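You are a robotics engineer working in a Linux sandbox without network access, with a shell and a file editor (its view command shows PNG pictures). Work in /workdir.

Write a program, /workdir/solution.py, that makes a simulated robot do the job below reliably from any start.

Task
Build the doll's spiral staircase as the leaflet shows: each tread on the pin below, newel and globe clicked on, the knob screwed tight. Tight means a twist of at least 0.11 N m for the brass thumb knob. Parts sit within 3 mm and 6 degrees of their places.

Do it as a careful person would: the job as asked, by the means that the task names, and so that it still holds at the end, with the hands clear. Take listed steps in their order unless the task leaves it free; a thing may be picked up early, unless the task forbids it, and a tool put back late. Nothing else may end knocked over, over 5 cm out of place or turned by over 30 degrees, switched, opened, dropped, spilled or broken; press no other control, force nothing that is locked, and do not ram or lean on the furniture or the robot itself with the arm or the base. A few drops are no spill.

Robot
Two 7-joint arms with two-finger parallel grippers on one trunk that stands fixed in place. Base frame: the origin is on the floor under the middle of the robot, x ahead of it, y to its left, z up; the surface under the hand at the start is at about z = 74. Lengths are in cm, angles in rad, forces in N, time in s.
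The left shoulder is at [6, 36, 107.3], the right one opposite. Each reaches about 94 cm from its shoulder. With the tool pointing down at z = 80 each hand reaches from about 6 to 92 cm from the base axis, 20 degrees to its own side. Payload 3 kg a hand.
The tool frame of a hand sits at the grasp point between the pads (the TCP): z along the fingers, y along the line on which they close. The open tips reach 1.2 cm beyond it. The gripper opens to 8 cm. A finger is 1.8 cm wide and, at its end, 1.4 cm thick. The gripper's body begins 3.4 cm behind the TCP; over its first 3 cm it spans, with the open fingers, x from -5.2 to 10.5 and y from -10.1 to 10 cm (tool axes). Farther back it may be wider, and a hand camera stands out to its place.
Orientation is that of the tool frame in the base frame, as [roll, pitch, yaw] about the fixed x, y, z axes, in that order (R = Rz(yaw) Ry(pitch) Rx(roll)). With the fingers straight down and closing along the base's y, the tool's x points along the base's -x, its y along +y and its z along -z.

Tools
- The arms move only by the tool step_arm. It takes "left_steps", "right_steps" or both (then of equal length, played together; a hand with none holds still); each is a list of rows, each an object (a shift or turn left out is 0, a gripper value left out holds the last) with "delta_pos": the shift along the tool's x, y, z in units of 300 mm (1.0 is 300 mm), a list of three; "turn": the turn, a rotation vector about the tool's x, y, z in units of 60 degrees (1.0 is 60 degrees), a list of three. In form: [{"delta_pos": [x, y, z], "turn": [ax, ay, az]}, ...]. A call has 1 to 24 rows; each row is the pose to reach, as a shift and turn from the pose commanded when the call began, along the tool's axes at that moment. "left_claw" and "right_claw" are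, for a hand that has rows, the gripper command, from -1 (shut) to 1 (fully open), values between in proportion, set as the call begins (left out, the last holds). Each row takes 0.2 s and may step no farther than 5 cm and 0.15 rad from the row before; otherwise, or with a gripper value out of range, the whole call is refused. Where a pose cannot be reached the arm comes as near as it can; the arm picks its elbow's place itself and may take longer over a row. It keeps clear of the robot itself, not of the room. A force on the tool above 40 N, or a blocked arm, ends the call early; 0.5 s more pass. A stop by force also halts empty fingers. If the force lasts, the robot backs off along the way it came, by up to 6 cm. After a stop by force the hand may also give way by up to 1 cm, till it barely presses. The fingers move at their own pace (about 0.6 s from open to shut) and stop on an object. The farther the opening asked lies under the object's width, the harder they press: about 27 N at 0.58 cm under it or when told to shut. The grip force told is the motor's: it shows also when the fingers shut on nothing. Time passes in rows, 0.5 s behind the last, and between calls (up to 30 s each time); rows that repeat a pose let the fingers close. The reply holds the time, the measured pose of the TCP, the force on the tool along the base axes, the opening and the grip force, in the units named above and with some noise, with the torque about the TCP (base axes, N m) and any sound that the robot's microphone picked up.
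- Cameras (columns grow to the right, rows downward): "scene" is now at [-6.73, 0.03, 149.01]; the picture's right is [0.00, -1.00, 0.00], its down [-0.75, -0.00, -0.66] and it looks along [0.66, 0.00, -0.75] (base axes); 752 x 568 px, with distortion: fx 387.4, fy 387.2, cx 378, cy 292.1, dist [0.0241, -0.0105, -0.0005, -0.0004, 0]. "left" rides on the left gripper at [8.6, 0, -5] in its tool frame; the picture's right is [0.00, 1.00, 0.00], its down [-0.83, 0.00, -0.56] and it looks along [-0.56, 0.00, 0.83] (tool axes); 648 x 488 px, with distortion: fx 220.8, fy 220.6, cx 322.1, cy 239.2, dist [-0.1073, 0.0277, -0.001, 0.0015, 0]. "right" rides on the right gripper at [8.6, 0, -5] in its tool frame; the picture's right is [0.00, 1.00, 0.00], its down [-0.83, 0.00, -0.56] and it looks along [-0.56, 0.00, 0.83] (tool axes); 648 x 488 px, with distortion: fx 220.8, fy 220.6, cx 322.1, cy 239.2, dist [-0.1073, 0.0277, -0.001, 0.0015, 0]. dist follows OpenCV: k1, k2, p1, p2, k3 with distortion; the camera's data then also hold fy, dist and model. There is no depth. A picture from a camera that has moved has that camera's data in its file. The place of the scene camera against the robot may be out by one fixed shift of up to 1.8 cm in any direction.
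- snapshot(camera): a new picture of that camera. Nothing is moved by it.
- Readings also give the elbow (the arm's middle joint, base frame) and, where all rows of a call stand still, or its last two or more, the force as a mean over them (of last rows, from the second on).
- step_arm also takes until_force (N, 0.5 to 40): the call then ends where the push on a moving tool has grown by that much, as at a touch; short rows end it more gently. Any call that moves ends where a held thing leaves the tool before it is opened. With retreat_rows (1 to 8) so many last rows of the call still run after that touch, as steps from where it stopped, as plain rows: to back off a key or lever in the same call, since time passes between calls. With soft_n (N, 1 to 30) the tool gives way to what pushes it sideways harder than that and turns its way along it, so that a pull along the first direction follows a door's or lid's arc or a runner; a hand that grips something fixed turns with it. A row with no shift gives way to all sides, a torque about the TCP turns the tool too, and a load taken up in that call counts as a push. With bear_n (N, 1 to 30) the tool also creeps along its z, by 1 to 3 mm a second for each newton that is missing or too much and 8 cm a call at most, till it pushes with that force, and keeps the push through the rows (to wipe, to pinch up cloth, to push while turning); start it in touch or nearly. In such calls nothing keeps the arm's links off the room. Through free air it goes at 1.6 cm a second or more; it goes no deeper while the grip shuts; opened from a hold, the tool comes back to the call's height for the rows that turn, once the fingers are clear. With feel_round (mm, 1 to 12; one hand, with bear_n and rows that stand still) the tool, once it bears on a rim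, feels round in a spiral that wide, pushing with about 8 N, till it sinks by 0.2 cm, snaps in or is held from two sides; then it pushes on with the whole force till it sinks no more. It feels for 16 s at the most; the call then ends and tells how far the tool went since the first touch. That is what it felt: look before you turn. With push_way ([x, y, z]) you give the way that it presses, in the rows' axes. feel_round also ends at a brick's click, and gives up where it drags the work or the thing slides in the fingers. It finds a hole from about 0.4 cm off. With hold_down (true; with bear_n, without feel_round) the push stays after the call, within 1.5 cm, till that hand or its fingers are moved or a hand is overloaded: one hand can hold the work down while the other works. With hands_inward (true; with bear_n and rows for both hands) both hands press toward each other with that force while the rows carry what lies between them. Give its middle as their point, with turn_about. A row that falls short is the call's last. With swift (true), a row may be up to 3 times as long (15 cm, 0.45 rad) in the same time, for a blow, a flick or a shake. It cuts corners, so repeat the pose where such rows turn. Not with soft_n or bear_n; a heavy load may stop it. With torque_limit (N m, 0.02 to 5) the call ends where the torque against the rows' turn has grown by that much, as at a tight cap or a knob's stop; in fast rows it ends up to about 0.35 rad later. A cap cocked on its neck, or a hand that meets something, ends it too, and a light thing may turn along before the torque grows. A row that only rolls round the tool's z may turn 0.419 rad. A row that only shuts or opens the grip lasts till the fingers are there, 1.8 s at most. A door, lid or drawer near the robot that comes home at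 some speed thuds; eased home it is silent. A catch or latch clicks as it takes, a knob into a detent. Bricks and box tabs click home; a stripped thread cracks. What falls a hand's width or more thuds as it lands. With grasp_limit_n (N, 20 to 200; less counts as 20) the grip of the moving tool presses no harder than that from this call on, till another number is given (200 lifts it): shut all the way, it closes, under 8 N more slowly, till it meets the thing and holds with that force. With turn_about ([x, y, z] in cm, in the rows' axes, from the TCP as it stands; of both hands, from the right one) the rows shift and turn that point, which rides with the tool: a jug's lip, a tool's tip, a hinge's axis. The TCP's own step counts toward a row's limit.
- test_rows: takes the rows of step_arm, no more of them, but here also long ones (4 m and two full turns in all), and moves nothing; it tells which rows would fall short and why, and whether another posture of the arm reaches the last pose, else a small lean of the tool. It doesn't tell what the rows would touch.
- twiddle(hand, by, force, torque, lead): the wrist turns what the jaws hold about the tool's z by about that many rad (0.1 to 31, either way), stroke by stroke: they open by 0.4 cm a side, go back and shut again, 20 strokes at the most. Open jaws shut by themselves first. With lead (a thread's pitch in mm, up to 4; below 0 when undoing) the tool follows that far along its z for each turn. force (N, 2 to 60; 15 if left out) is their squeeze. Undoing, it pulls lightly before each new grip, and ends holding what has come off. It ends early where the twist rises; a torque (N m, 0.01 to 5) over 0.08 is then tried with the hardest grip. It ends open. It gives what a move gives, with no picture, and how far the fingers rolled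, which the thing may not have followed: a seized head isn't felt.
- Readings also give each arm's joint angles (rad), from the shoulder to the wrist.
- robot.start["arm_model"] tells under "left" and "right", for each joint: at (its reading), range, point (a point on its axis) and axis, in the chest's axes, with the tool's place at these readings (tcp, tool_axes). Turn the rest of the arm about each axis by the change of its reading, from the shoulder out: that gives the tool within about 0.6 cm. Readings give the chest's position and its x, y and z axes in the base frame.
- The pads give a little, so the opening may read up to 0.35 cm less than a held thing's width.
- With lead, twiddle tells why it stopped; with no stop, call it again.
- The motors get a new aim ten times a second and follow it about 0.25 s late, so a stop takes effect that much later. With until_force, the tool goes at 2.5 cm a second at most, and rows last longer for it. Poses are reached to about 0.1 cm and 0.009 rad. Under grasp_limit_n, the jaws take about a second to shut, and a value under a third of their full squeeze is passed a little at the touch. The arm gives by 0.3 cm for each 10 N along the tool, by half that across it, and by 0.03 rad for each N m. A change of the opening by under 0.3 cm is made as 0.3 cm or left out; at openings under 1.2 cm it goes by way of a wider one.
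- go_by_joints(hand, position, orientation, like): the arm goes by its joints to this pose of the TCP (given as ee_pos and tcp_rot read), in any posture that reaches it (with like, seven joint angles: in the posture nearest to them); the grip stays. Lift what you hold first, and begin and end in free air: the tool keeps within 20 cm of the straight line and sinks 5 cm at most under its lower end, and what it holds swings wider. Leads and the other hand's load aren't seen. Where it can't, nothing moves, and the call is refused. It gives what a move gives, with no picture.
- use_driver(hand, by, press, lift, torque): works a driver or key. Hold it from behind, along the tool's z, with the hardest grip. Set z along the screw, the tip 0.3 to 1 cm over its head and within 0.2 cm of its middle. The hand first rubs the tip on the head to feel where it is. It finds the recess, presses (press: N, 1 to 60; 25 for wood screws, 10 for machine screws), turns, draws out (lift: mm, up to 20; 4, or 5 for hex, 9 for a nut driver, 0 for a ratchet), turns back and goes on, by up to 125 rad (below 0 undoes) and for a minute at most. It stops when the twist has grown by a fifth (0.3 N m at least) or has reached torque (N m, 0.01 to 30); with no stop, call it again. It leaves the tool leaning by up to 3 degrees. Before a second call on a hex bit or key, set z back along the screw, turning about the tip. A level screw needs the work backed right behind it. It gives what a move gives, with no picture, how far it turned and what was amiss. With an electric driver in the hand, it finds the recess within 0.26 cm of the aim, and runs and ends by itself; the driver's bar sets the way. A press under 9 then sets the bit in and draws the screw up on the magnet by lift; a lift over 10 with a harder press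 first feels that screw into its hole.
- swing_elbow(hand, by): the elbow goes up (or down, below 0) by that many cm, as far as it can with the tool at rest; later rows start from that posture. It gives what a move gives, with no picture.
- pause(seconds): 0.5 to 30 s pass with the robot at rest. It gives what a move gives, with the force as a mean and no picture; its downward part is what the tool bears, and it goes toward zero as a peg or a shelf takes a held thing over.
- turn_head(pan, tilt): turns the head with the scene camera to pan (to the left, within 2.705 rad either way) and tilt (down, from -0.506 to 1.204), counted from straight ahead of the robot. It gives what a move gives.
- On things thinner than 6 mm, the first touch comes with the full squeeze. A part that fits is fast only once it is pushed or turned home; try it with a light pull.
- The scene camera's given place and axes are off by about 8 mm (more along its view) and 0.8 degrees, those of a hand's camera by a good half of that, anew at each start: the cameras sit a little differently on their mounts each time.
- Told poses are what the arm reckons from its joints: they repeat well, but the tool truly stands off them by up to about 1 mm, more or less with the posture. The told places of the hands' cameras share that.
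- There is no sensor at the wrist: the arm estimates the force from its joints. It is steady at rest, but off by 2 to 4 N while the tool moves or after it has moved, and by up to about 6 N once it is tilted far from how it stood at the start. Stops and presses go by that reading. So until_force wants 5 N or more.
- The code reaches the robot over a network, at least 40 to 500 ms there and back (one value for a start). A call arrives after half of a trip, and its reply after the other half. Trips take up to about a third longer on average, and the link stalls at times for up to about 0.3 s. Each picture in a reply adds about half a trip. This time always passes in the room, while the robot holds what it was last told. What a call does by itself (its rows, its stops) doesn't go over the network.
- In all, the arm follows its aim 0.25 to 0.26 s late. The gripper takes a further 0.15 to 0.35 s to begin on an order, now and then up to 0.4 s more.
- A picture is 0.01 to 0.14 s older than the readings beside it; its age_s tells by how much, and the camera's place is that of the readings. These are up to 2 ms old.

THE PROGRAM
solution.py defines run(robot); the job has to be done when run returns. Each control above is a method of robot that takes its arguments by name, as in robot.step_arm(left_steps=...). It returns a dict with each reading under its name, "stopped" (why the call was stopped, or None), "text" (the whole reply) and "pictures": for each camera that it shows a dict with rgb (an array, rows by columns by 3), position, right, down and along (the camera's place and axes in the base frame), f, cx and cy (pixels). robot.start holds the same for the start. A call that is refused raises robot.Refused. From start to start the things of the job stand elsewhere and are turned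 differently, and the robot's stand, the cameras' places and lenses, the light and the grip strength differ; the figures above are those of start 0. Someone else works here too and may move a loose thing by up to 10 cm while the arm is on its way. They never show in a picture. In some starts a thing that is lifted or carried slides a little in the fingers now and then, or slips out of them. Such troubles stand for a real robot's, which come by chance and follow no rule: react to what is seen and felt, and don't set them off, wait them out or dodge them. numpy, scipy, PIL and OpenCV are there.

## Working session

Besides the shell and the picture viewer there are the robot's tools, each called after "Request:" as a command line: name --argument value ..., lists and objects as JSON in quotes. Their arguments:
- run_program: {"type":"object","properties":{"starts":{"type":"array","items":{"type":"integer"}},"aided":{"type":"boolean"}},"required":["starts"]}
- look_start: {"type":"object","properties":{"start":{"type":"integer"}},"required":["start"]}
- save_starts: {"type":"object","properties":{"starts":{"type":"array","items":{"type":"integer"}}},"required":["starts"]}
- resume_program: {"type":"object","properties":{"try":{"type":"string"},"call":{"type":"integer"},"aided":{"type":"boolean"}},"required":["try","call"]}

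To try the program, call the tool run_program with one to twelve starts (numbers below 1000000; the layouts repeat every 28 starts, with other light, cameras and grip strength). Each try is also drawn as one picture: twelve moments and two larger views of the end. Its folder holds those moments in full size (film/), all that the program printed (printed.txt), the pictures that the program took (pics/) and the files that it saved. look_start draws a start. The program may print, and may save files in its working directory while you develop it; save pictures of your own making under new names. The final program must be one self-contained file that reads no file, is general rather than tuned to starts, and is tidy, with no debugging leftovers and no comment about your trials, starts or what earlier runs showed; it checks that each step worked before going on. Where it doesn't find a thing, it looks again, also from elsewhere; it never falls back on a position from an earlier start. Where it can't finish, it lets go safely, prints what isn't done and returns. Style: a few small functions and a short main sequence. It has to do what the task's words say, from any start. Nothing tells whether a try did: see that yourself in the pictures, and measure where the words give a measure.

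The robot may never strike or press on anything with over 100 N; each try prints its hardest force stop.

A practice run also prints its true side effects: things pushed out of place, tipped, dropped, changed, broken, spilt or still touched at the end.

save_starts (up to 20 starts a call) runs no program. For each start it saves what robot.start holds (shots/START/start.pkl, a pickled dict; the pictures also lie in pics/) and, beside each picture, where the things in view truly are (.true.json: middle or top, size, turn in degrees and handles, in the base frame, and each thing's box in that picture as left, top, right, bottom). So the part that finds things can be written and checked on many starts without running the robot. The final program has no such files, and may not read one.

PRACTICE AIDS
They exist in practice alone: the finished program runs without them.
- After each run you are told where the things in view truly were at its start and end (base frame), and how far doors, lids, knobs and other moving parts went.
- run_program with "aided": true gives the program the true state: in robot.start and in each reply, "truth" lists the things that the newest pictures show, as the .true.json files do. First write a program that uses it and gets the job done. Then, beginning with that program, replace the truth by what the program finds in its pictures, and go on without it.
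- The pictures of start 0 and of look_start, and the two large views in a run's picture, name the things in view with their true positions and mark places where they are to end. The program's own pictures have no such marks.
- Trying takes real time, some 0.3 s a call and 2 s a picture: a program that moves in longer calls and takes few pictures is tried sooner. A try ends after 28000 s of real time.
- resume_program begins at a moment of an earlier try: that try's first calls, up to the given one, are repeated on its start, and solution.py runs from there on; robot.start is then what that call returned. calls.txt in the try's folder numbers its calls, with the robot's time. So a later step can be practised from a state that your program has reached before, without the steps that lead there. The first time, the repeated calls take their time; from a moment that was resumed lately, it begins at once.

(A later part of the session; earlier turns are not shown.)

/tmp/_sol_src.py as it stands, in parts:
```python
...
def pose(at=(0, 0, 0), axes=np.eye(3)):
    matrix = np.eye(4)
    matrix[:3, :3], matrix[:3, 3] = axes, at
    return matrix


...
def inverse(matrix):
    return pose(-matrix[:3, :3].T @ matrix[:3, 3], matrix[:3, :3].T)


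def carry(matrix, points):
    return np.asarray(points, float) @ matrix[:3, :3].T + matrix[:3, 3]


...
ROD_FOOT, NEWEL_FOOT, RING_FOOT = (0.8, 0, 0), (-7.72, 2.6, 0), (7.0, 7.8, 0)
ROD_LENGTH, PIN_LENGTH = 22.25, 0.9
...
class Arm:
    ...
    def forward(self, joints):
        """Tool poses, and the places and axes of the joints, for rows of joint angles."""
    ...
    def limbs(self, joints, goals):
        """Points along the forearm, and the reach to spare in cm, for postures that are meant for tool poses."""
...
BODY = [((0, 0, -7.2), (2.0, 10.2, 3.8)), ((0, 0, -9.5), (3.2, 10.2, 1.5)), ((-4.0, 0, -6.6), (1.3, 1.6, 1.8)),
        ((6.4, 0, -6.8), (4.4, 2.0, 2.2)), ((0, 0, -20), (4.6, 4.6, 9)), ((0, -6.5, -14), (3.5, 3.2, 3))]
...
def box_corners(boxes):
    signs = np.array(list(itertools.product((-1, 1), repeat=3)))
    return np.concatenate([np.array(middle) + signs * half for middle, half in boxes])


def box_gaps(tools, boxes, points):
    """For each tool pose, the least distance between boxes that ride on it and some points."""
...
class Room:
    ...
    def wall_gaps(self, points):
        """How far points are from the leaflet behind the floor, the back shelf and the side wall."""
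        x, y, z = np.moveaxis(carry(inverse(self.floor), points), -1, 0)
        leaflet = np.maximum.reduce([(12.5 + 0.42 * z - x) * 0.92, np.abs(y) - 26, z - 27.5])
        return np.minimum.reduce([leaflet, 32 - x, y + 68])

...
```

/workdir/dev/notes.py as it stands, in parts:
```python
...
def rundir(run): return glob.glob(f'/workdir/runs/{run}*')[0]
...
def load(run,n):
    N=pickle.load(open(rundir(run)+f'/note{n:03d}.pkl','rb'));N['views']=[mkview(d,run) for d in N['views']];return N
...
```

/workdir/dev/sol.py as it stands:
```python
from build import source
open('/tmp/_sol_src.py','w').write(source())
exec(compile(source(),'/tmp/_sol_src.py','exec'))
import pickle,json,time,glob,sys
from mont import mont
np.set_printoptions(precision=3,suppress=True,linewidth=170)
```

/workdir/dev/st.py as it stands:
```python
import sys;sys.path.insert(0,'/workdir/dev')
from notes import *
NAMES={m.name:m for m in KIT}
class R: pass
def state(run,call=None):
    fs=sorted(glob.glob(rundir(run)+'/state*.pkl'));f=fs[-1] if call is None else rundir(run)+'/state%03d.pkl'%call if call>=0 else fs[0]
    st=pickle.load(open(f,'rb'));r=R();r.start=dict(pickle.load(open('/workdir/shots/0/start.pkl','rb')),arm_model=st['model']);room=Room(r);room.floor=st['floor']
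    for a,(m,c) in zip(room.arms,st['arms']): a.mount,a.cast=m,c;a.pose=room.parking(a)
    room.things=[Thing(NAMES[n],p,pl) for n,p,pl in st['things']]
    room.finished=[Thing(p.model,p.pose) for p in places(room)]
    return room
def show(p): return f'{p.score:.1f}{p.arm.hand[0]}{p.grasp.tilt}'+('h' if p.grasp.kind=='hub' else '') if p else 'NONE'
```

```bash
cd /workdir; ls runs/031_start48 | grep -v note | head -20; ls runs/031_start48/film; cat dev/mont.py dev/crop.py; python dev/notes.py 031_start48 -f 5 11 13
```

```text
calls.txt
film
film.png
joints.txt
pics
printed.txt
solution.py
state040.pkl
views.pkl
00_0s.png
01_21s.png
02_86s.png
03_124s.png
04_175s.png
05_220s.png
06_328s.png
07_407s.png
08_596s.png
09_754s.png
10_999s.png
11_1070s.png
import pickle,sys,cv2,numpy as np
def mont(ims,cols,out='/tmp/a.png',labels=None):
    h=max(i.shape[0] for i in ims);w=max(i.shape[1] for i in ims);rows=(len(ims)+cols-1)//cols
    W=np.zeros((rows*h,cols*w,3),np.uint8)
    for k,i in enumerate(ims):
        i=np.ascontiguousarray(i).copy()
        if labels: cv2.putText(i,str(labels[k]),(4,18),0,.6,(255,0,0),2)
        W[k//cols*h:k//cols*h+i.shape[0],k%cols*w:k%cols*w+i.shape[1]]=i
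    cv2.imwrite(out,W[...,::-1])
if __name__=='__main__':
    P=pickle.load(open(sys.argv[1],'rb'));N=sys.argv[2:]
    mont([P[n]['rgb'][::-1,::-1] for n in N],3,labels=N)
import pickle,sys,cv2,numpy as np
from mont import mont
def crop(rgb,x,y,w,h,s,grid=True):
    """rotated-180 picture crop with ticks in rotated coordinates"""
    im=cv2.resize(np.ascontiguousarray(rgb[::-1,::-1][y:y+h,x:x+w]),None,fx=s,fy=s,interpolation=cv2.INTER_CUBIC)
    if grid:
        for u in range((x+19)//20*20,x+w,20):
            X=int((u-x+.5)*s);cv2.line(im,(X,0),(X,8),(255,0,0),1);cv2.putText(im,str(u),(X-12,20),0,.4,(255,0,0),1)
        for v in range((y+19)//20*20,y+h,20):
            Y=int((v-y+.5)*s);cv2.line(im,(0,Y),(8,Y),(255,0,0),1);cv2.putText(im,str(v),(10,Y+4),0,.4,(255,0,0),1)
    return im
```

View /tmp/a.png

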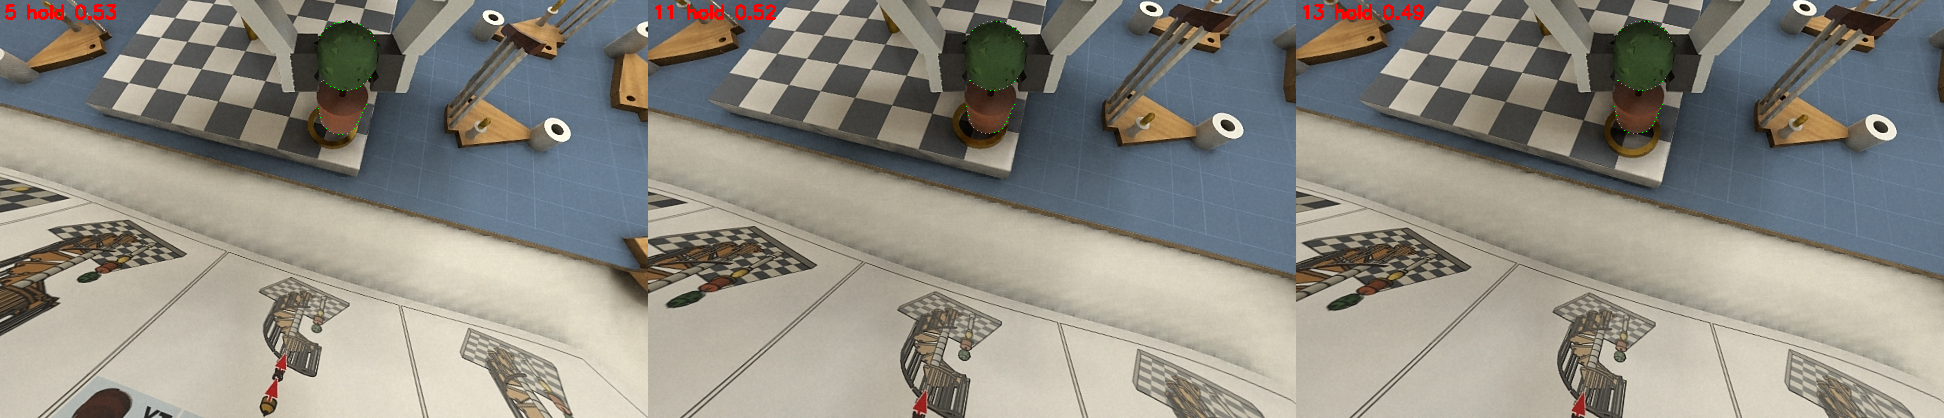

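```bash
cd /workdir; python -c "
import cv2,numpy as np
a=[cv2.imread('runs/031_start48/film/'+f) for f in ('03_124s.png','04_175s.png','06_328s.png','08_596s.png')]
print(a[0].shape)
cv2.imwrite('/tmp/a.png',np.vstack([np.hstack(a[:2]),np.hstack(a[2:])]))
"; grep -n '^ *6[0-9] ' runs/031_start48/calls.txt | cut -c1-150 | head -12; sed -n 1,3p runs/031_start48/calls.txt | cut -c1-200; grep '^\[6[3-5],' runs/031_start48/joints.txt
```

```text
(400, 640, 3)
60:60 136.6 s go_by_joints
61:61 138.8 s step_arm
62:62 138.9 s snapshot
63:63 140.7 s step_arm
64:64 142.4 s step_arm
65:65 144.3 s step_arm
66:66 144.4 s snapshot
67:67 146.5 s step_arm
68:68 146.6 s snapshot
69:69 149.2 s step_arm
1 4.4 s step_arm
2 6.4 s step_arm
3 7.6 s turn_head
[63, [[68.01, 33.0, 108.02], [3.141, 0.002, 3.14], [-0.04, 0.215, 0.098, 1.768, -0.023, 1.159, 0.061], [0.9, -0.6, -0.4]], [[81.93, -4.99, 81.57], [3.138, -0.262, 0.272], [0.297, 1.108, 0.152, 1.068, -0.243, 0.719, -2.902], [-0.3, 1.4, -0.8]]]
[64, [[67.9, 33.02, 108.08], [3.141, 0.004, 3.14], [-0.04, 0.215, 0.098, 1.768, -0.023, 1.159, 0.061], [1.3, -0.4, -0.5]], [[82.19, -4.89, 81.68], [3.142, -0.279, 0.264], [0.297, 1.114, 0.152, 1.063, -0.243, 0.705, -2.896], [0.0, 1.0, -1.4]]]
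[65, [[67.98, 32.99, 108.03], [3.141, 0.002, 3.14], [-0.04, 0.215, 0.098, 1.768, -0.023, 1.159, 0.061], [1.4, -0.7, -0.7]], [[82.32, -4.76, 81.63], [-3.142, -0.288, 0.265], [0.298, 1.114, 0.152, 1.066, -0.248, 0.691, -2.892], [0.0, 1.6, -1.2]]]
```

View /tmp/a.png

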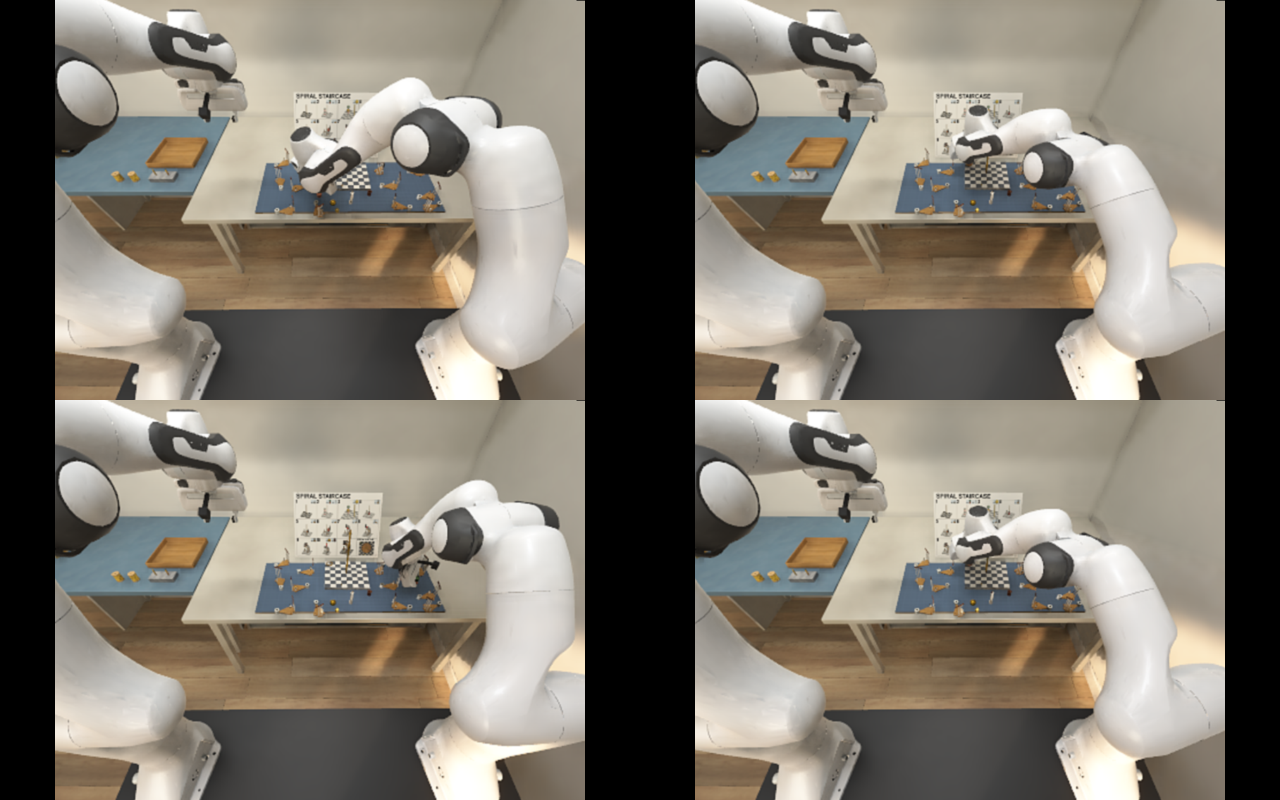

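```bash
cd /workdir; grep -n "blocked" runs/0[23]*/printed.txt | cut -c1-150 | awk -F: '{print $1}' | uniq -c; grep -h "blocked" runs/0[23]*/printed.txt | sed 's/.*blocked//' | cut -c1-50| sort | uniq -c
cat > /tmp/q.py <<'E'
import sys;sys.path.insert(0,'/workdir/dev')
from st import *
room=state('031_start48',40)
J={l[0]:l for l in map(eval,open(rundir('031_start48')+'/joints.txt'))}
arm=room.arms[1]
import re
bl=[int(l.split()[1]) for l in open(rundir('031_start48')+'/printed.txt') if 'blocked' in l]
for c in [62,63,64]+bl:
    if c not in J: continue
    p,r,j,f=J[c][2];T=pose(p,Rotation.from_euler('xyz',r).as_matrix())
    tip=carry(room.floor,np.array(ROD_FOOT)+[0,0,ROD_LENGTH])
    t,piv,h=arm.forward(np.array([j]))
    links,_=arm.limbs(np.array([j]),T[None])
    print(c,'tip in tool',carry(inverse(T),tip).round(1),'wrist',carry(inverse(T),piv[0,4]).round(1),'linkgap',np.linalg.norm(links[0]-tip,axis=1).min().round(1),'box',box_gaps([T],BODY,tip[None]).round(2),'wall',room.wall_gaps(carry(T,box_corners(BODY))).min().round(2), 'cam',carry(inverse(room.floor)@T,[10.5,0,-4.6]).round(1))
E
python /tmp/q.py
```

```text
     21 runs/028_start35/printed.txt
      3 runs/031_start48/printed.txt
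     15  (forearm on something outside); the commanded pos
      3  (hand on something outside); the commanded pose i
      3  (upper arm on something outside); the commanded p
      1 ; the commanded pose is now the measured one
      1 ; the commanded pose is now the measured one)
      1 ; the commanded pose is now the measured one); loo
63 tip in tool [ -2.9   6.2 -18.4] wrist [ -8.5   2.1 -20.7] linkgap 7.3 box [1.6] wall 1.65 cam [15.1 10.4 12.3]
64 tip in tool [ -2.9   6.2 -18.5] wrist [ -8.5   2.2 -20.6] linkgap 7.2 box [1.61] wall 1.61 cam [15.3 10.3 12.6]
65 tip in tool [ -2.9   6.3 -18.6] wrist [ -8.5   2.2 -20.6] linkgap 7.3 box [1.71] wall 1.56 cam [15.3 10.5 12.6]
70 tip in tool [ -3.    6.3 -18.7] wrist [ -8.5   2.2 -20.7] linkgap 7.2 box [1.71] wall 1.44 cam [15.5 10.6 12.6]
75 tip in tool [ -2.9   6.3 -18.7] wrist [ -8.5   2.2 -20.7] linkgap 7.2 box [1.68] wall 1.46 cam [15.4 10.6 12.5]
```

```bash
cd /workdir; grep -h "refit globe" runs/031_start42/printed.txt | cut -c1-140; grep -n "globe\|knob" runs/031_start42/printed.txt | grep PLAN | cut -c1-170; sed -n 1,60p dev/data.py | grep -n "def overlay" -A22
```

```text
[34] c313 refit globe at [ 68.95 -39.35  74.93] [-0.  -0.  -0.2] d [-0.02 -0.05  0.01] [ 0. -0.  0.] q 0.28
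[35] c362 refit globe at [ 68.97 -39.34  74.93] [ 0.  -0.   0.1] d [-0.05 -0.02  0.01] [ 0. -0.  0.] q 0.33
[36] c364 refit globe at [ 68.98 -39.32  74.9 ] [ 0.  -0.   0.1] d [ 0.01  0.02 -0.03] [ 0. -0.  0.] q 0.31
[44] c402 refit globe at [59.76 -3.02 74.96] [-0.  0. -0.] d [-0.17  0.02  0.01] [-0.  0. -0.] q 0.03
[53] c582 refit globe at [61.13 -4.04 74.94] [ 0.  -0.   0.5] d [-0.07 -0.03 -0.  ] [ 0.  0. -0.] q 0.29
[54] c631 refit globe at [61.22 -3.98 74.98] [ 0.  -0.   0.8] d [0.   0.02 0.04] [-0.  0.  0.] q 0.38
[55] c633 refit globe at [61.23 -3.97 75.01] [-0.  -0.   0.8] d [0.   0.01 0.03] [-0. -0.  0.] q 0.31
[56] c679 refit globe at [61.18 -4.02 74.91] [-0.  -0.   0.8] d [-0.04 -0.01 -0.03] [-0. -0.  0.] q 0.30
[57] c681 refit globe at [61.18 -4.03 74.88] [ 0.  -0.   0.8] d [-0.   -0.   -0.03] [ 0. -0.  0.] q 0.26
79:PLAN c304 globe z6.3 right waist -15 score 1.55 from [ 69.  -39.3  74.9] lean 0 (6s)
87:PLAN c357 globe z6.3 right waist 15 score 1.55 from [ 69.  -39.3  74.9] lean 0 (6s)
111:PLAN c444 globe z6.3 STOPOVER knob right waist 30 score 1.60 from [53.  12.4 74.7] lean 42 (3s)
124:PLAN c510 globe z6.3 STOPOVER knob left waist 45 score 1.50 from [57.5  3.  75.9] lean 60 (10s)
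137:PLAN c577 globe z6.3 right waist 0 score 2.03 from [61.2 -4.  74.9] lean 0 (2s)
142:PLAN c624 globe z6.3 left waist 0 score 2.03 from [61.2 -4.  74.9] lean 0 (5s)
148:PLAN c674 globe z6.3 right waist 0 score 1.99 from [61.2 -4.  74.9] lean 0 (8s)
46:def overlay(v,model,at,size=480,found=False,pad=8):
47-    px=v.project(carry(at,model.points));c=(px.min(0)+px.max(0))/2;h=(px.max(0)-px.min(0)).max()/2+pad
48-    s=size/(2*h);M=np.array([[s,0,size/2-s*c[0]],[0,s,size/2-s*c[1]]])
49-    im=cv2.warpAffine(np.clip(v.rgb,0,255).astype(np.uint8),M,(size,size),flags=cv2.INTER_CUBIC)
50-    P,N,Cc=outline(v,model,at)
51-    if len(P):
52-        sp=v.project(carry(at,P))
53-        if found:
54-            g,w=edges(v,sp,N,Cc,2)
55-            for q,ww in zip(sp+g[:,None]*N,w):
56-                if ww>.25:cv2.circle(im,tuple(np.int32((M@[*q,1])*8)),8,(255,255,255),-1,cv2.LINE_AA,3)
57-        for q,k in zip(sp,Cc): cv2.circle(im,tuple(np.int32((M@[*q,1])*8)),8,PAL[list(COLOURS)[k]],-1,cv2.LINE_AA,3)
58-    return im[::-1,::-1]
```

```bash
cd /workdir; python dev/notes.py 031_start42 -s -w 34 36 44 53 57 37; cp /tmp/a.png /tmp/b.png;  python dev/notes.py 031_start63 -s -w 12 14 15; python - <<'E'
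import cv2,numpy as np
a,b=cv2.imread('/tmp/b.png'),cv2.imread('/tmp/a.png');b=np.pad(b,((0,0),(0,a.shape[1]-b.shape[1]),(0,0)));cv2.imwrite('/tmp/a.png',np.vstack([a,b]))
E
```

```text
(no output)
```

View /tmp/a.png

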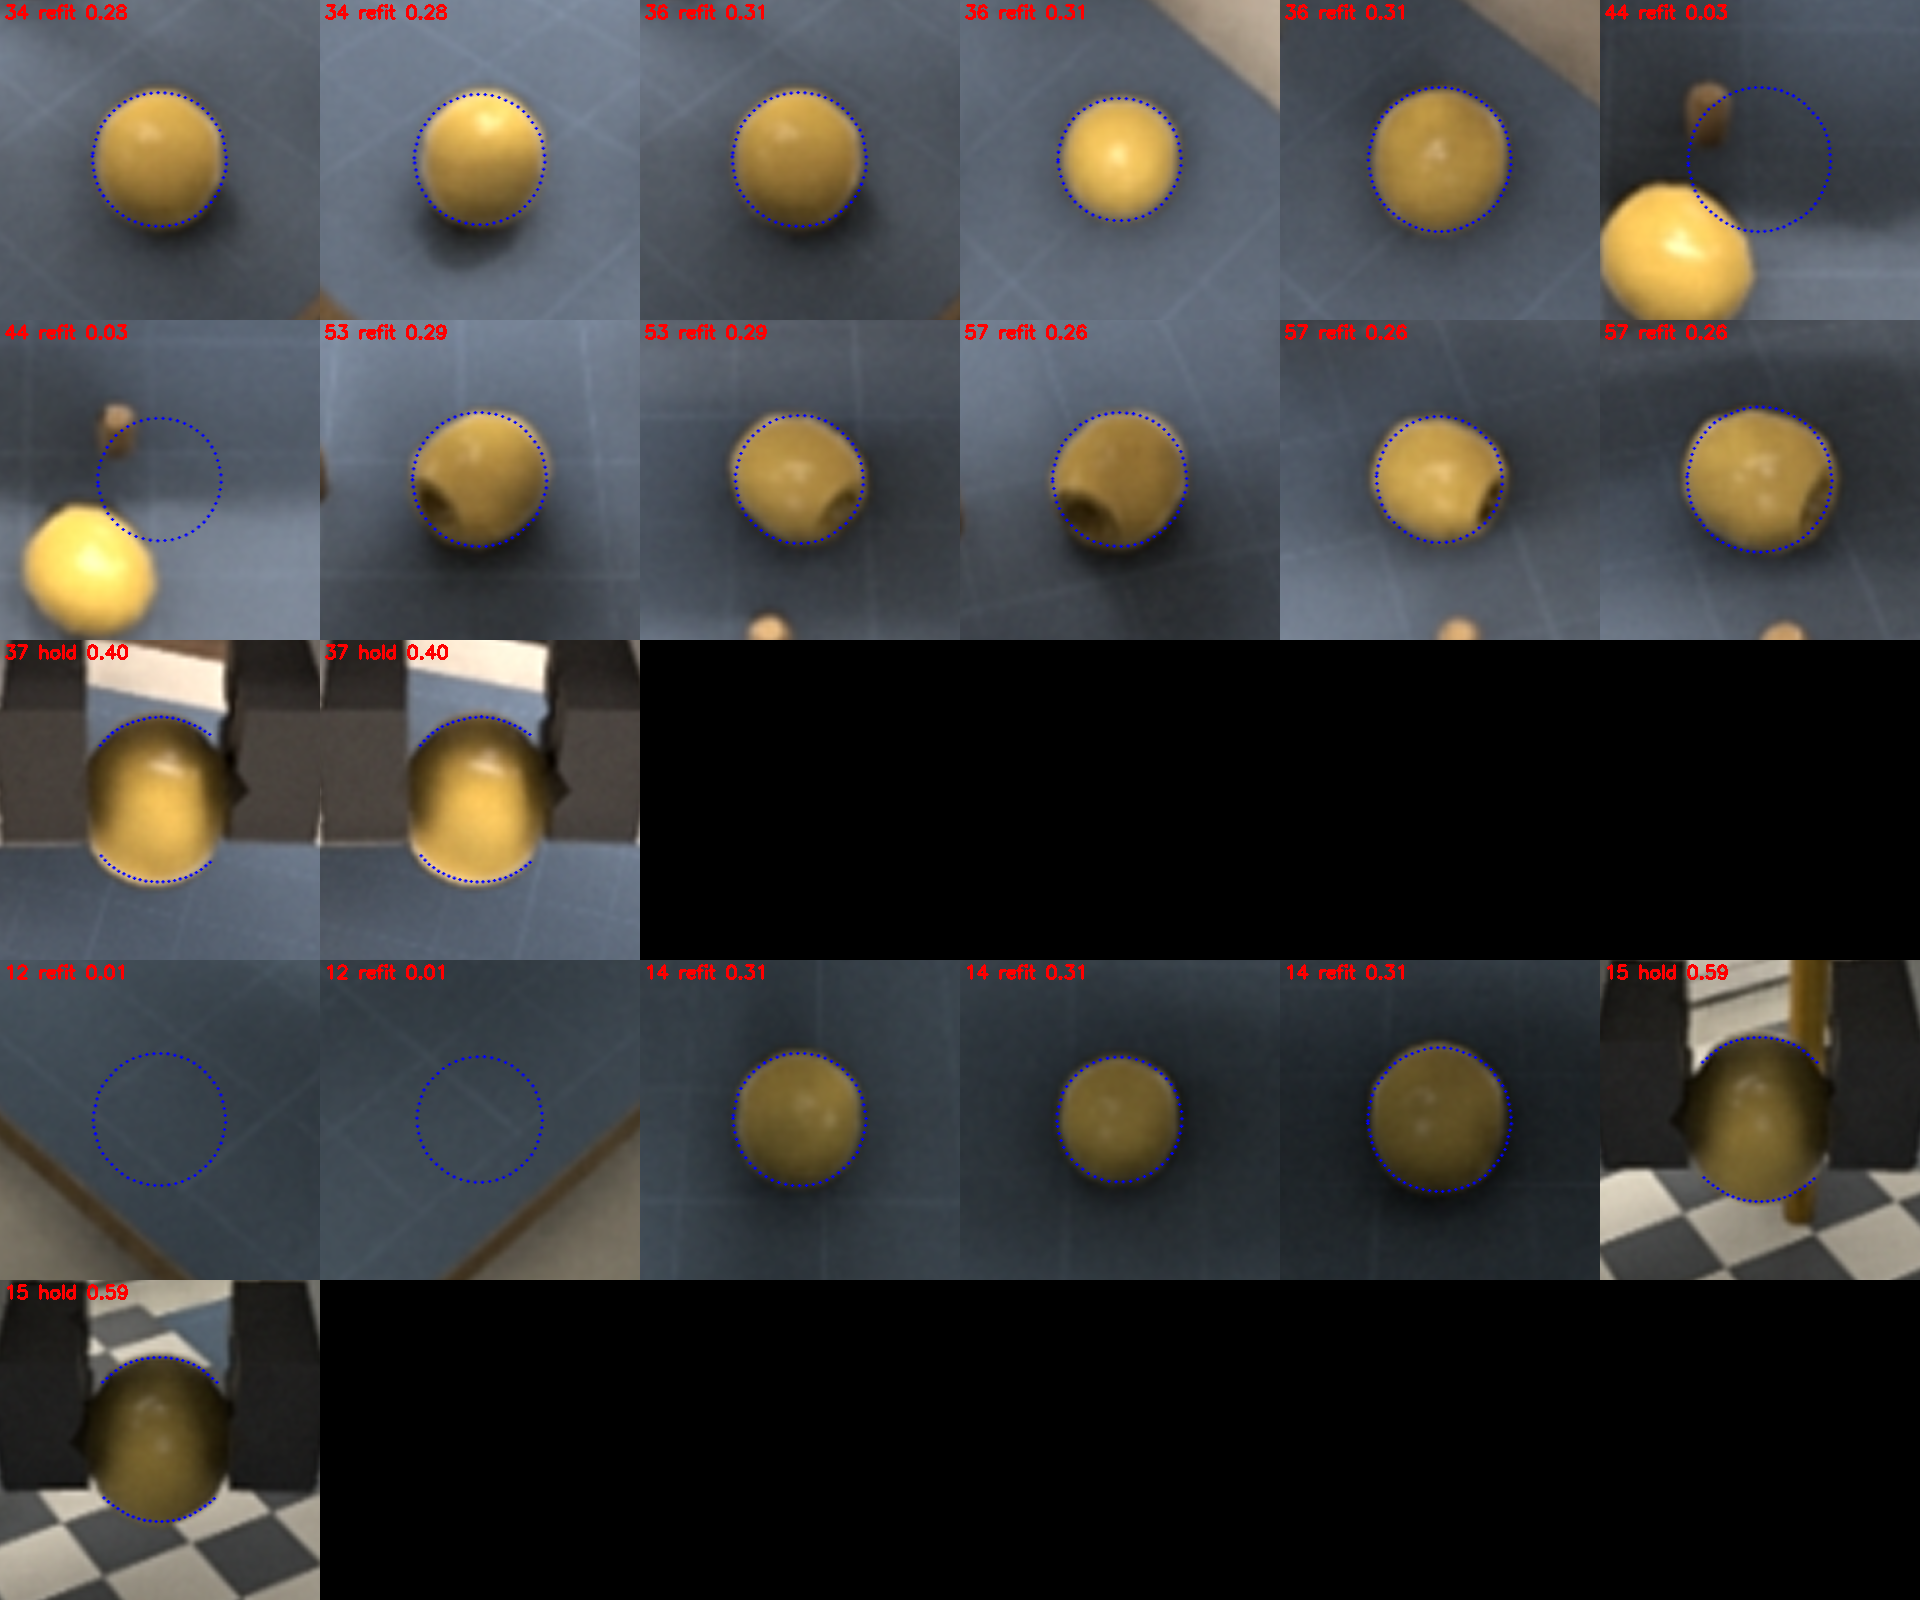

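```bash
cd /workdir; grep -h "^STOCK" runs/031_start42/printed.txt | head -1; grep -h "PLAN" runs/031_start42/printed.txt | cut -c1-150 | head; ls runs/031_start63/film; ls runs/031_start63/pics | tail -3; cat shots/7/pics/000_scene.true.json | python -c "
import json,sys
d=json.load(sys.stdin)
print(type(d), d.keys() if isinstance(d,dict) else '')
for t in (d['things'] if isinstance(d,dict) else d): print({k:v for k,v in t.items() if k in ('name','centre','size')})
" | grep -v tread
```

```text
STOCK c44 lacks [] top[63.1, 5.5, 77.6] new[58.8, -3.6, 78.5] kno[53.0, 12.1, 75.0]L132 col[55.1, 3.6, 75.9] tre[79.0, 15.9, 78.7] tre[59.4, 16.0, 78.7] tre[77.9, 31.6, 78.7] tre[62.0, -38.6, 78.7] tre[58.1, -13.8, 78.7] tre[69.2, -22.4, 78.7] tre[73.4, -32.7, 78.7] tre[79.2, -21.3, 78.7] tre[57.4, 26.7, 78.7] tre[66.7, 38.3, 78.1]L17 tre[87.9, 29.4, 78.3]L16 glo[69.0, -39.3, 75.9] lan[83.5, -42.2, 78.7]
PLAN c45 topiary z0.0 left waist 15 score 0.55 from [63.1  5.5 75. ] lean 0 (31s)
PLAN c98 topiary z0.0 STOPOVER collar left waist 15 score 1.60 from [55.1  3.6 75. ] lean 0 (20s)
PLAN c126 topiary z0.0 STOPOVER newel left waist 0 score 1.60 from [58.8 -3.6 75. ] lean 0 (21s)
PLAN c144 topiary z0.0 STOPOVER tread left rail 30 score 2.10 from [58.8 19.3 75. ] lean 0 (22s)
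PLAN c164 topiary z0.0 STOPOVER tread left rail 30 score 2.10 from [58.8 -6.4 75. ] lean 0 (26s)
PLAN c226 topiary z0.0 STOPOVER topiary right waist 60 score 0.17 from [63.3  5.8 76.3] lean 91 (25s)
PLAN c247 topiary z0.0 left waist 15 score 0.17 from [60. -3. 75.] lean 0 (22s)
PLAN c275 newel z0.0 left waist 0 score 2.70 from [69.4 14.9 75. ] lean 0 (6s)
PLAN c304 globe z6.3 right waist -15 score 1.55 from [ 69.  -39.3  74.9] lean 0 (6s)
PLAN c357 globe z6.3 right waist 15 score 1.55 from [ 69.  -39.3  74.9] lean 0 (6s)
00_0s.png
01_29s.png
02_102s.png
03_146s.png
04_231s.png
05_352s.png
06_578s.png
07_805s.png
08_994s.png
09_1176s.png
10_1451s.png
11_1714s.png
816_left.png
830_left.json
830_left.png
<class 'dict'> dict_keys(['time_s', 'things'])
{'name': 'wide landing', 'centre': [78.7, -28.8, 78.7], 'size': [8.1, 7.0, 7.6]}
{'name': 'wooden collar', 'centre': [64.7, 34.6, 75.9], 'size': [1.8, 1.8, 2.0]}
{'name': 'tiny bay topiary', 'centre': [54.4, 4.6, 77.4], 'size': [2.4, 2.4, 5.1]}
{'name': 'brass thumb knob', 'centre': [58.5, 19.3, 76.2], 'size': [2.5, 2.5, 2.6]}
{'name': 'newel post', 'centre': [58.8, 1.4, 78.4], 'size': [1.4, 1.4, 7.0]}
```

```bash
cd /workdir/runs; ls | tr '\n' ' '; echo; grep -H "TROUBLE.*slipped" */printed.txt | cut -c1-120; echo; sed -n '/PLAN c6[56]/,/STOCK/p' 031_start40/printed.txt | cut -c1-200 | head -20; grep -E '^\[(66[6-9]|67[0-4]),' 031_start40/joints.txt | cut -c1-260; grep -E '^(66[6-9]|67[0-4]) ' 031_start40/calls.txt
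```

```text
003_start5 004_start0 005_start0 006_start0 007_start10 007_start3 007_start5 007_start7 008_start10 008_start14 008_start17 008_start21 008_start3 008_start5 009_start0 010_start0 011_start0 012_start0 013_start0 014_start0 015_start0 016_start0 017_start0 018_start0 019_start0 020_start0 021_start17 022_start0 023_start0 024_start0 025_start0 026_start0 027_start0 028_start31 028_start33 028_start35 028_start38 029_start0 030_start17 031_start40 031_start42 031_start48 031_start51 031_start53 031_start58 031_start59 031_start63 
026_start0/printed.txt:   TROUBLE c64 the knob has slipped out of the fingers
031_start40/printed.txt:   TROUBLE c673 the tread has slipped out of the fingers
031_start42/printed.txt:   TROUBLE c57 the topiary has slipped out of the fingers
031_start48/printed.txt:   TROUBLE c481 the topiary has slipped out of the fingers

PLAN c660 tread z16.0 left rail 30 score 1.70 from [89.5 27.2 75. ] lean 0 (1s)
   SWING 661 off [ 0.01 -0.   -0.02  0.    0.01 -0.01 -0.01] q2 0.34 dt 3.2
   SWING 662 off [ 0.03  0.   -0.04  0.    0.02 -0.   -0.01] q2 0.29 dt 2.5
[127] c667 refit tread at [89.6  27.25 75.04] [   0.    -0.3 -171.1] d [0.08 0.02 0.02] [ 0.  -0.3 -0.3] q 0.49
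[128] c669 refit tread at [89.59 27.27 75.06] [   0.2   -0.3 -171.1] d [-0.01  0.01  0.02] [ 0.2 -0.  -0.1] q 0.52
   STOP 673 step_arm stopped in row 10 (left hand): the held thing left the tool; the commanded pose is now the measured one
   TROUBLE c673 the tread has slipped out of the fingers
the tread has slipped out of the fingers; looking again
STOCK c712 lacks [] col[63.2, 3.7, 76.0] kno[62.9, -12.0, 76.3] lan[81.3, -48.6, 78.5]L9 tre[98.2, 31.7, 77.8]
[666, [[83.0, 24.6, 88.75], [-3.14, -0.524, -1.019], [0.126, 0.806, -0.04, 1.428, 0.716, 0.7, 1.714], [-2.1, -1.5, 2.5]], [[68.1, -53.89, 108.07], [-3.136, 0.002, -3.14], [-0.122, 0.297, -0.18, 1.655, 0.051, 1.194, -0.314], [0.2, -0.7, -1.2]]]
[668, [[83.45, 24.07, 84.8], [-3.14, -0.524, -1.019], [0.124, 0.894, -0.023, 1.379, 0.73, 0.66, 1.693], [-0.4, -0.4, -0.6]], [[68.1, -53.89, 108.07], [-3.136, 0.002, -3.14], [-0.122, 0.297, -0.18, 1.655, 0.051, 1.194, -0.314], [0.7, -0.5, -0.5]]]
[670, [[83.66, 23.68, 81.88], [-3.14, -0.524, -1.019], [0.122, 0.958, -0.01, 1.34, 0.74, 0.634, 1.677], [-2.9, -1.4, 2.0]], [[68.1, -53.89, 108.07], [-3.136, 0.002, -3.14], [-0.122, 0.297, -0.18, 1.655, 0.051, 1.194, -0.314], [0.7, -0.7, -0.9]]]
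[671, [[83.67, 23.67, 81.88], [-3.14, -0.522, -1.028], [0.12, 0.96, -0.01, 1.335, 0.737, 0.641, 1.672], [-2.6, 0.2, 2.3]], [[68.1, -53.89, 108.08], [-3.136, 0.002, -3.14], [-0.122, 0.297, -0.18, 1.655, 0.051, 1.194, -0.314], [0.7, -0.7, -0.9]]]
[672, [[83.63, 23.64, 84.86], [-3.14, -0.524, -1.028], [0.127, 0.902, -0.023, 1.363, 0.723, 0.668, 1.698], [0.3, -1.3, -1.5]], [[68.11, -53.88, 108.07], [-3.136, 0.002, -3.14], [-0.122, 0.297, -0.18, 1.655, 0.051, 1.194, -0.314], [0.8, -1.0, -1.4]]]
[673, [[83.56, 23.61, 107.66], [-3.138, -0.524, -1.028], [0.161, 0.616, -0.112, 1.281, 0.581, 1.0, 1.936], [-0.8, 0.2, -0.8]], [[68.11, -53.89, 108.07], [-3.136, 0.002, -3.14], [-0.122, 0.297, -0.18, 1.655, 0.051, 1.194, -0.314], [0.9, -0.8, -1.6]]]
[674, [[83.56, 23.61, 107.66], [-3.14, -0.524, -1.028], [0.161, 0.616, -0.112, 1.279, 0.581, 1.002, 1.934], [-1.4, -0.1, -0.1]], [[68.1, -53.89, 108.07], [-3.136, 0.002, -3.14], [-0.122, 0.297, -0.18, 1.655, 0.051, 1.194, -0.314], [0.8, -0.9, -1.5]]]
666 1447.4 s snapshot
667 1448.9 s step_arm
668 1449.0 s snapshot
669 1451.7 s step_arm
670 1452.9 s step_arm
671 1455.3 s step_arm
672 1458.0 s step_arm
673 1458.8 s step_arm
674 1459.6 s step_arm
```

```bash
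cd /workdir; grep -E "^(PLAN|STOCK|floor)" runs/031_start53/printed.txt | cut -c1-420 | head -6; cat dev/t9.py; python - <<'E'
import cv2,glob
a=cv2.imread('/workdir/shots/25/pics/000_scene.png');print(a.shape)
cv2.imwrite('/tmp/a.png',cv2.resize(a[170:400,200:620],None,fx=3.5,fy=3.5,interpolation=cv2.INTER_CUBIC))
E
```

```text
STOCK c48 lacks [] new[53.8, -8.6, 78.5] top[47.5, -1.4, 76.6] kno[57.3, 4.3, 76.2] col[55.6, -22.5, 76.0] tre[64.4, 8.0, 78.7] tre[64.3, -38.3, 78.7] tre[55.5, 21.2, 78.7] tre[64.3, -26.6, 78.7] tre[66.7, 18.6, 78.7] tre[54.3, -31.3, 78.7] tre[53.2, -41.5, 78.7] tre[74.5, -32.6, 78.7] tre[59.8, 32.7, 78.4]L15 lan[74.8, -43.9, 78.7] tre[75.5, 7.3, 78.7] tre[79.8, 25.8, 78.7] glo[57.2, -16.7, 75.8]
floor [70.47  -8.009 76.355] -0.01033455505695332
PLAN c49 topiary z0.0 STOPOVER newel left waist 0 score 1.60 from [53.8 -8.6 75. ] lean 0 (22s)
PLAN c68 topiary z0.0 STOPOVER newel left waist 0 score 1.60 from [55. -2. 75.] lean 0 (12s)
PLAN c86 topiary z0.0 STOPOVER newel left waist 0 score 1.60 from [55. -8. 75.] lean 0 (14s)
PLAN c104 topiary z0.0 STOPOVER newel left waist 0 score 1.60 from [54.9 -2.1 75. ] lean 0 (13s)
import sys;sys.path.insert(0,'/workdir/dev')
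from data import *
class R: pass
def mkroom(s):
    r=R();r.start=pickle.load(open(f'/workdir/shots/{s}/start.pkl','rb'));room=Room(r)
    T={}
    for f in glob.glob(f'/workdir/shots/{s}/pics/*.true.json'):
        for t in json.load(open(f))['things']: T[(t['name'],tuple(t['centre']))]=t
    T=[t for t in T.values() if t['name'] in MODELS]
    c=spot_floor(View(r.start['pictures']['scene']),74)[1][:3,3]
    room.floor=shift(55.4+5*round((c[0]-55.4)/5),7+5*round((c[1]-7)/5),76.3)
    room.things=[Thing(MODELS[t['name']],true_pose(t)) for t in T]
    for t in room.things: t.pose[2,3]=room.level(t.cloud[t.model.cloud[:,2]<.1]).max()
    for a in room.arms:a.pose=room.parking(a)
    return room
def show(p): return f'{p.score:.1f}{p.arm.hand[0]}{p.grasp.tilt}'+('h' if p.grasp.kind=='hub' else '') if p else 'NONE'
def do(room,place,name):
    if not place.loose(): room.things.append(Thing(place.model,place.pose,True));return ''
    o=name+':'
    for _ in range(6):
        try: p=choose(room,place)
        except Trouble:
            t=place.loose()[0];t.pose=place.pose;t.placed=True;return o+'NONE'
        p.thing.pose=p.target
        if p.place is place: p.thing.placed=True;return o+show(p)
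        o+='('+p.thing.model.name[:3]+show(p)+')'
    return o+'LOOP'
if __name__=='__main__':
  for s in map(int,sys.argv[1:]):
    room=mkroom(s);t0=time.time();out=[];room.finished=[Thing(p.model,p.pose) for p in places(room)]
    for n,place in zip('top new glo 0 1 2 3 4 5 6 7 8 9 10 11 col knob'.split(),places(room)): out.append(do(room,place,n))
    print(s,room.floor[:2,3],' '.join(out),round(time.time()-t0),flush=True)
(568, 752, 3)
```

View /tmp/a.png

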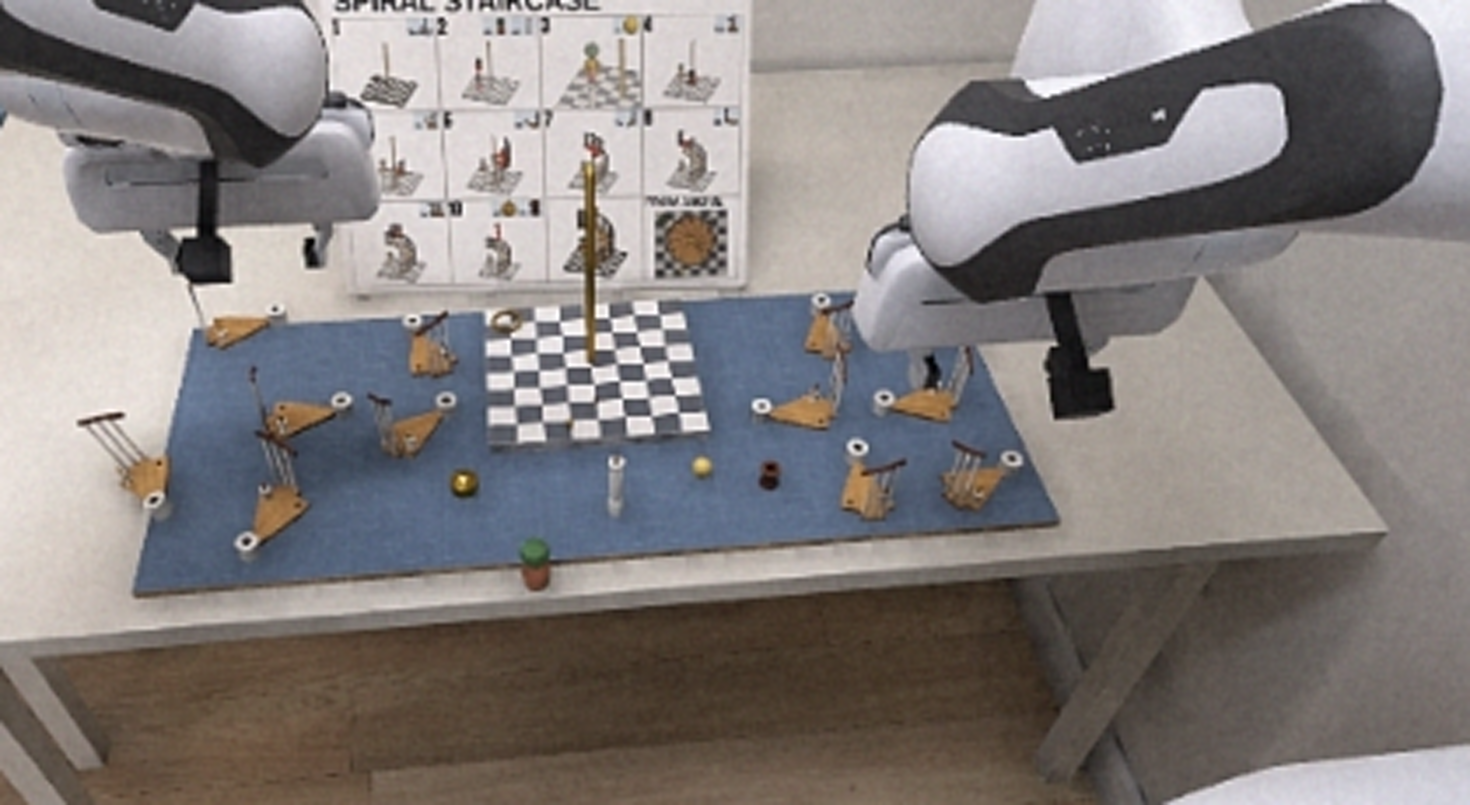

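```bash
cd /workdir; sed -n '/PLAN.* knob z/,$p' runs/031_start51/printed.txt | grep -v SWING | cut -c1-250 | head -32; sed -n '/PLAN.* landing z/,/TROUBLE/p' runs/031_start51/printed.txt | grep -v SWING | cut -c1-170 | head -14
```

```text
PLAN c724 knob z22.0 STOPOVER knob left waist 30 score 1.96 from [36.1 38.4 75. ] lean 0 (1s)
[172] c729 refit knob at [36.21 38.44 75.05] [-0.  -0.   5.5] d [ 0.1  -0.01  0.03] [-0. -0. -0.] q 0.65
[173] c731 refit knob at [36.21 38.43 75.11] [-0.  -0.   5.5] d [-0.   -0.01  0.06] [-0. -0. -0.] q 0.55
[174] c736 hold knob d [-0.01  0.    0.01] [ 0. -0.  0.] q 0.24 w [0.06, 23.93, 0.62, 0.0, 0.0, -165.4] g 2.35
   STOP 737 step_arm stopped in row 15 (left 
[175] c742 refit knob at [55.39 25.91 75.07] [  -0.   -0. -165.] d [-0.04 -0.07  0.07] [-0. -0. -0.] q 0.58
PLAN c742 knob z22.0 left waist 0 score 2.40 from [55.4 25.9 75.1] lean 0 (0s)
[176] c747 refit knob at [55.33 25.87 75.1 ] [  -0.   -0. -165.] d [-0.06 -0.04  0.03] [-0. -0.  0.] q 0.42
[177] c749 refit knob at [55.34 25.86 75.13] [  -0.    0. -165.] d [ 0.01 -0.    0.03] [-0.  0. -0.] q 0.39
[178] c757 hold knob d [-0.    0.04 -0.05] [-0.  0.  0.] q 0.44 w [-0.69, 2.59, 23.17, -0.1, 0.1, 29.9] g 2.42
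[179] c757 look_at_guide rod tip at [55.98  1.79 98.66] [ 0. -0. -0.] d [-0.23 -0.18  0.  ] [ 0. -0.  0.] q 0.11
   STOP 760 step_arm stopped in row 6 (left h
   STOP 761 step_arm stopped in row 2 (left hand): it sank and bears again, or is held from two sides; the commanded pose is now the measured one
   FELT 761 ['the left tool went since the first touch: [-0.24, -0.15, -0.29]'] [55.97  1.85 99.9 ] 2.42
[180] c762 hold knob d [-0.   -0.01  0.03] [ 0. -0.  0.] q 0.58 w [0.59, -0.11, 22.13, 0.1, -0.1, 29.8] g 2.42
   STOP 764 step_arm stopped in row 6 (left h
STATE call 770 time 1499.4
   FELT 775 ['fingers rolled: 13.003', 'strokes: 6'] [55.98  1.8  99.66] 3.85
   FELT 777 ['fingers rolled: 13.003', 'strokes: 6'] [55.95  1.82 99.52] 3.85
   STOP 779 twiddle the twist at the wrist rose to the torque asked for
   FELT 779 ['fingers rolled: 10.681', 'strokes: 6'] [55.97  1.85 99.32] 3.85
[181] c782 screw_tight knob at [56.19  1.98 98.11] [ 0.  0. 30.] d [-0.01  0.01  0.18] [ 0.  0. -0.] q 0.25
   TROUBLE c782 the knob is not screwed down tight
the knob is not screwed down tight; trying again
   STOP 788 twiddle the twist at the wrist rose to the torque asked for
   FELT 788 ['fingers rolled: 0.035', 'strokes: 2'] [55.98  1.95 99.48] 3.83
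[182] c791 screw_tight knob at [56.19  1.98 98.19] [ 0.  0. 30.] d [-0.   -0.    0.08] [-0. -0. -0.] q 0.14
   TROUBLE c791 the knob is not screwed down tight
the knob is not screwed down tight; trying again
   STOP 797 twiddle the twist at the wrist rose to the torque asked for
   FELT 797 ['fingers rolled: 0.035', 'strokes: 2'] [55.97  1.98 99.55] 3.83
[183] c800 screw_tight knob at [56.19  1.98 98.23] [ 0.  0. 30.] d [-0.   -0.    0.05] [-0.  0.  0.] q 0.15
PLAN c545 landing z17.6 right rail 30 score 2.50 from [ 61.5 -33.8  74.9] lean 0 (1s)
[129] c550 refit landing at [ 61.41 -33.77  74.97] [-0.   0.3 26.6] d [-0.07  0.07  0.03] [-0.   0.3  3.1] q 0.62
[130] c552 refit landing at [ 61.41 -33.76  75.  ] [ 0.1  0.4 26.6] d [0.   0.01 0.02] [ 0.1  0.1 -0. ] q 0.57
[131] c561 hold landing d [ 0.17  0.22 -0.05] [-0.9 -0.4 -1.8] q 0.45 w [-1.54, -2.45, 20.97, 0.1, -2.0, 150.7] g 0.36
[132] c561 look_at_guide rod tip at [56.2   1.97 98.66] [-0. -0. -0.] d [-0. -0. -0.] [-0. -0.  0.] q 0.09
   STOP 564 step_arm stopped in row 10 (right
[133] c565 hold landing d [ 0.21  0.43 -0.31] [-3.2  0.5 -1.9] q 0.47 w [1.2, 0.09, 22.21, 0.8, -3.9, 149.9] g 0.36
[134] c567 hold landing d [-0.02 -0.01  0.03] [0. 0. 0.] q 0.46 w [1.27, 0.08, 23.41, 0.8, -3.8, 149.9] g 0.36
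   STOP 569 step_arm stopped in row 9 (right 
[135] c570 hold landing d [ 0.06  0.01 -0.06] [-0.1  0.1 -0.1] q 0.49 w [0.83, -0.0, 22.16, 0.3, -0.4, 149.9] g 0.36
[136] c572 hold landing d [-0.04 -0.01  0.06] [0.1 0.1 0.1] q 0.47 w [0.82, -0.01, 23.23, 0.3, 0.2, 149.9] g 0.36
   STOP 574 step_arm stopped in row 9 (right 
[137] c575 hold landing d [ 0.03  0.07 -0.09] [-0.6  0.2 -0.2] q 0.49 w [0.75, 0.04, 22.12, 0.1, -0.4, 149.8] g 0.36
[138] c577 hold landing d [ 0.01 -0.04  0.02] [ 0.4 -0.1  0.1] q 0.47 w [0.78, 0.05, 23.32, -0.0, -0.0, 149.8] g 0.36
```

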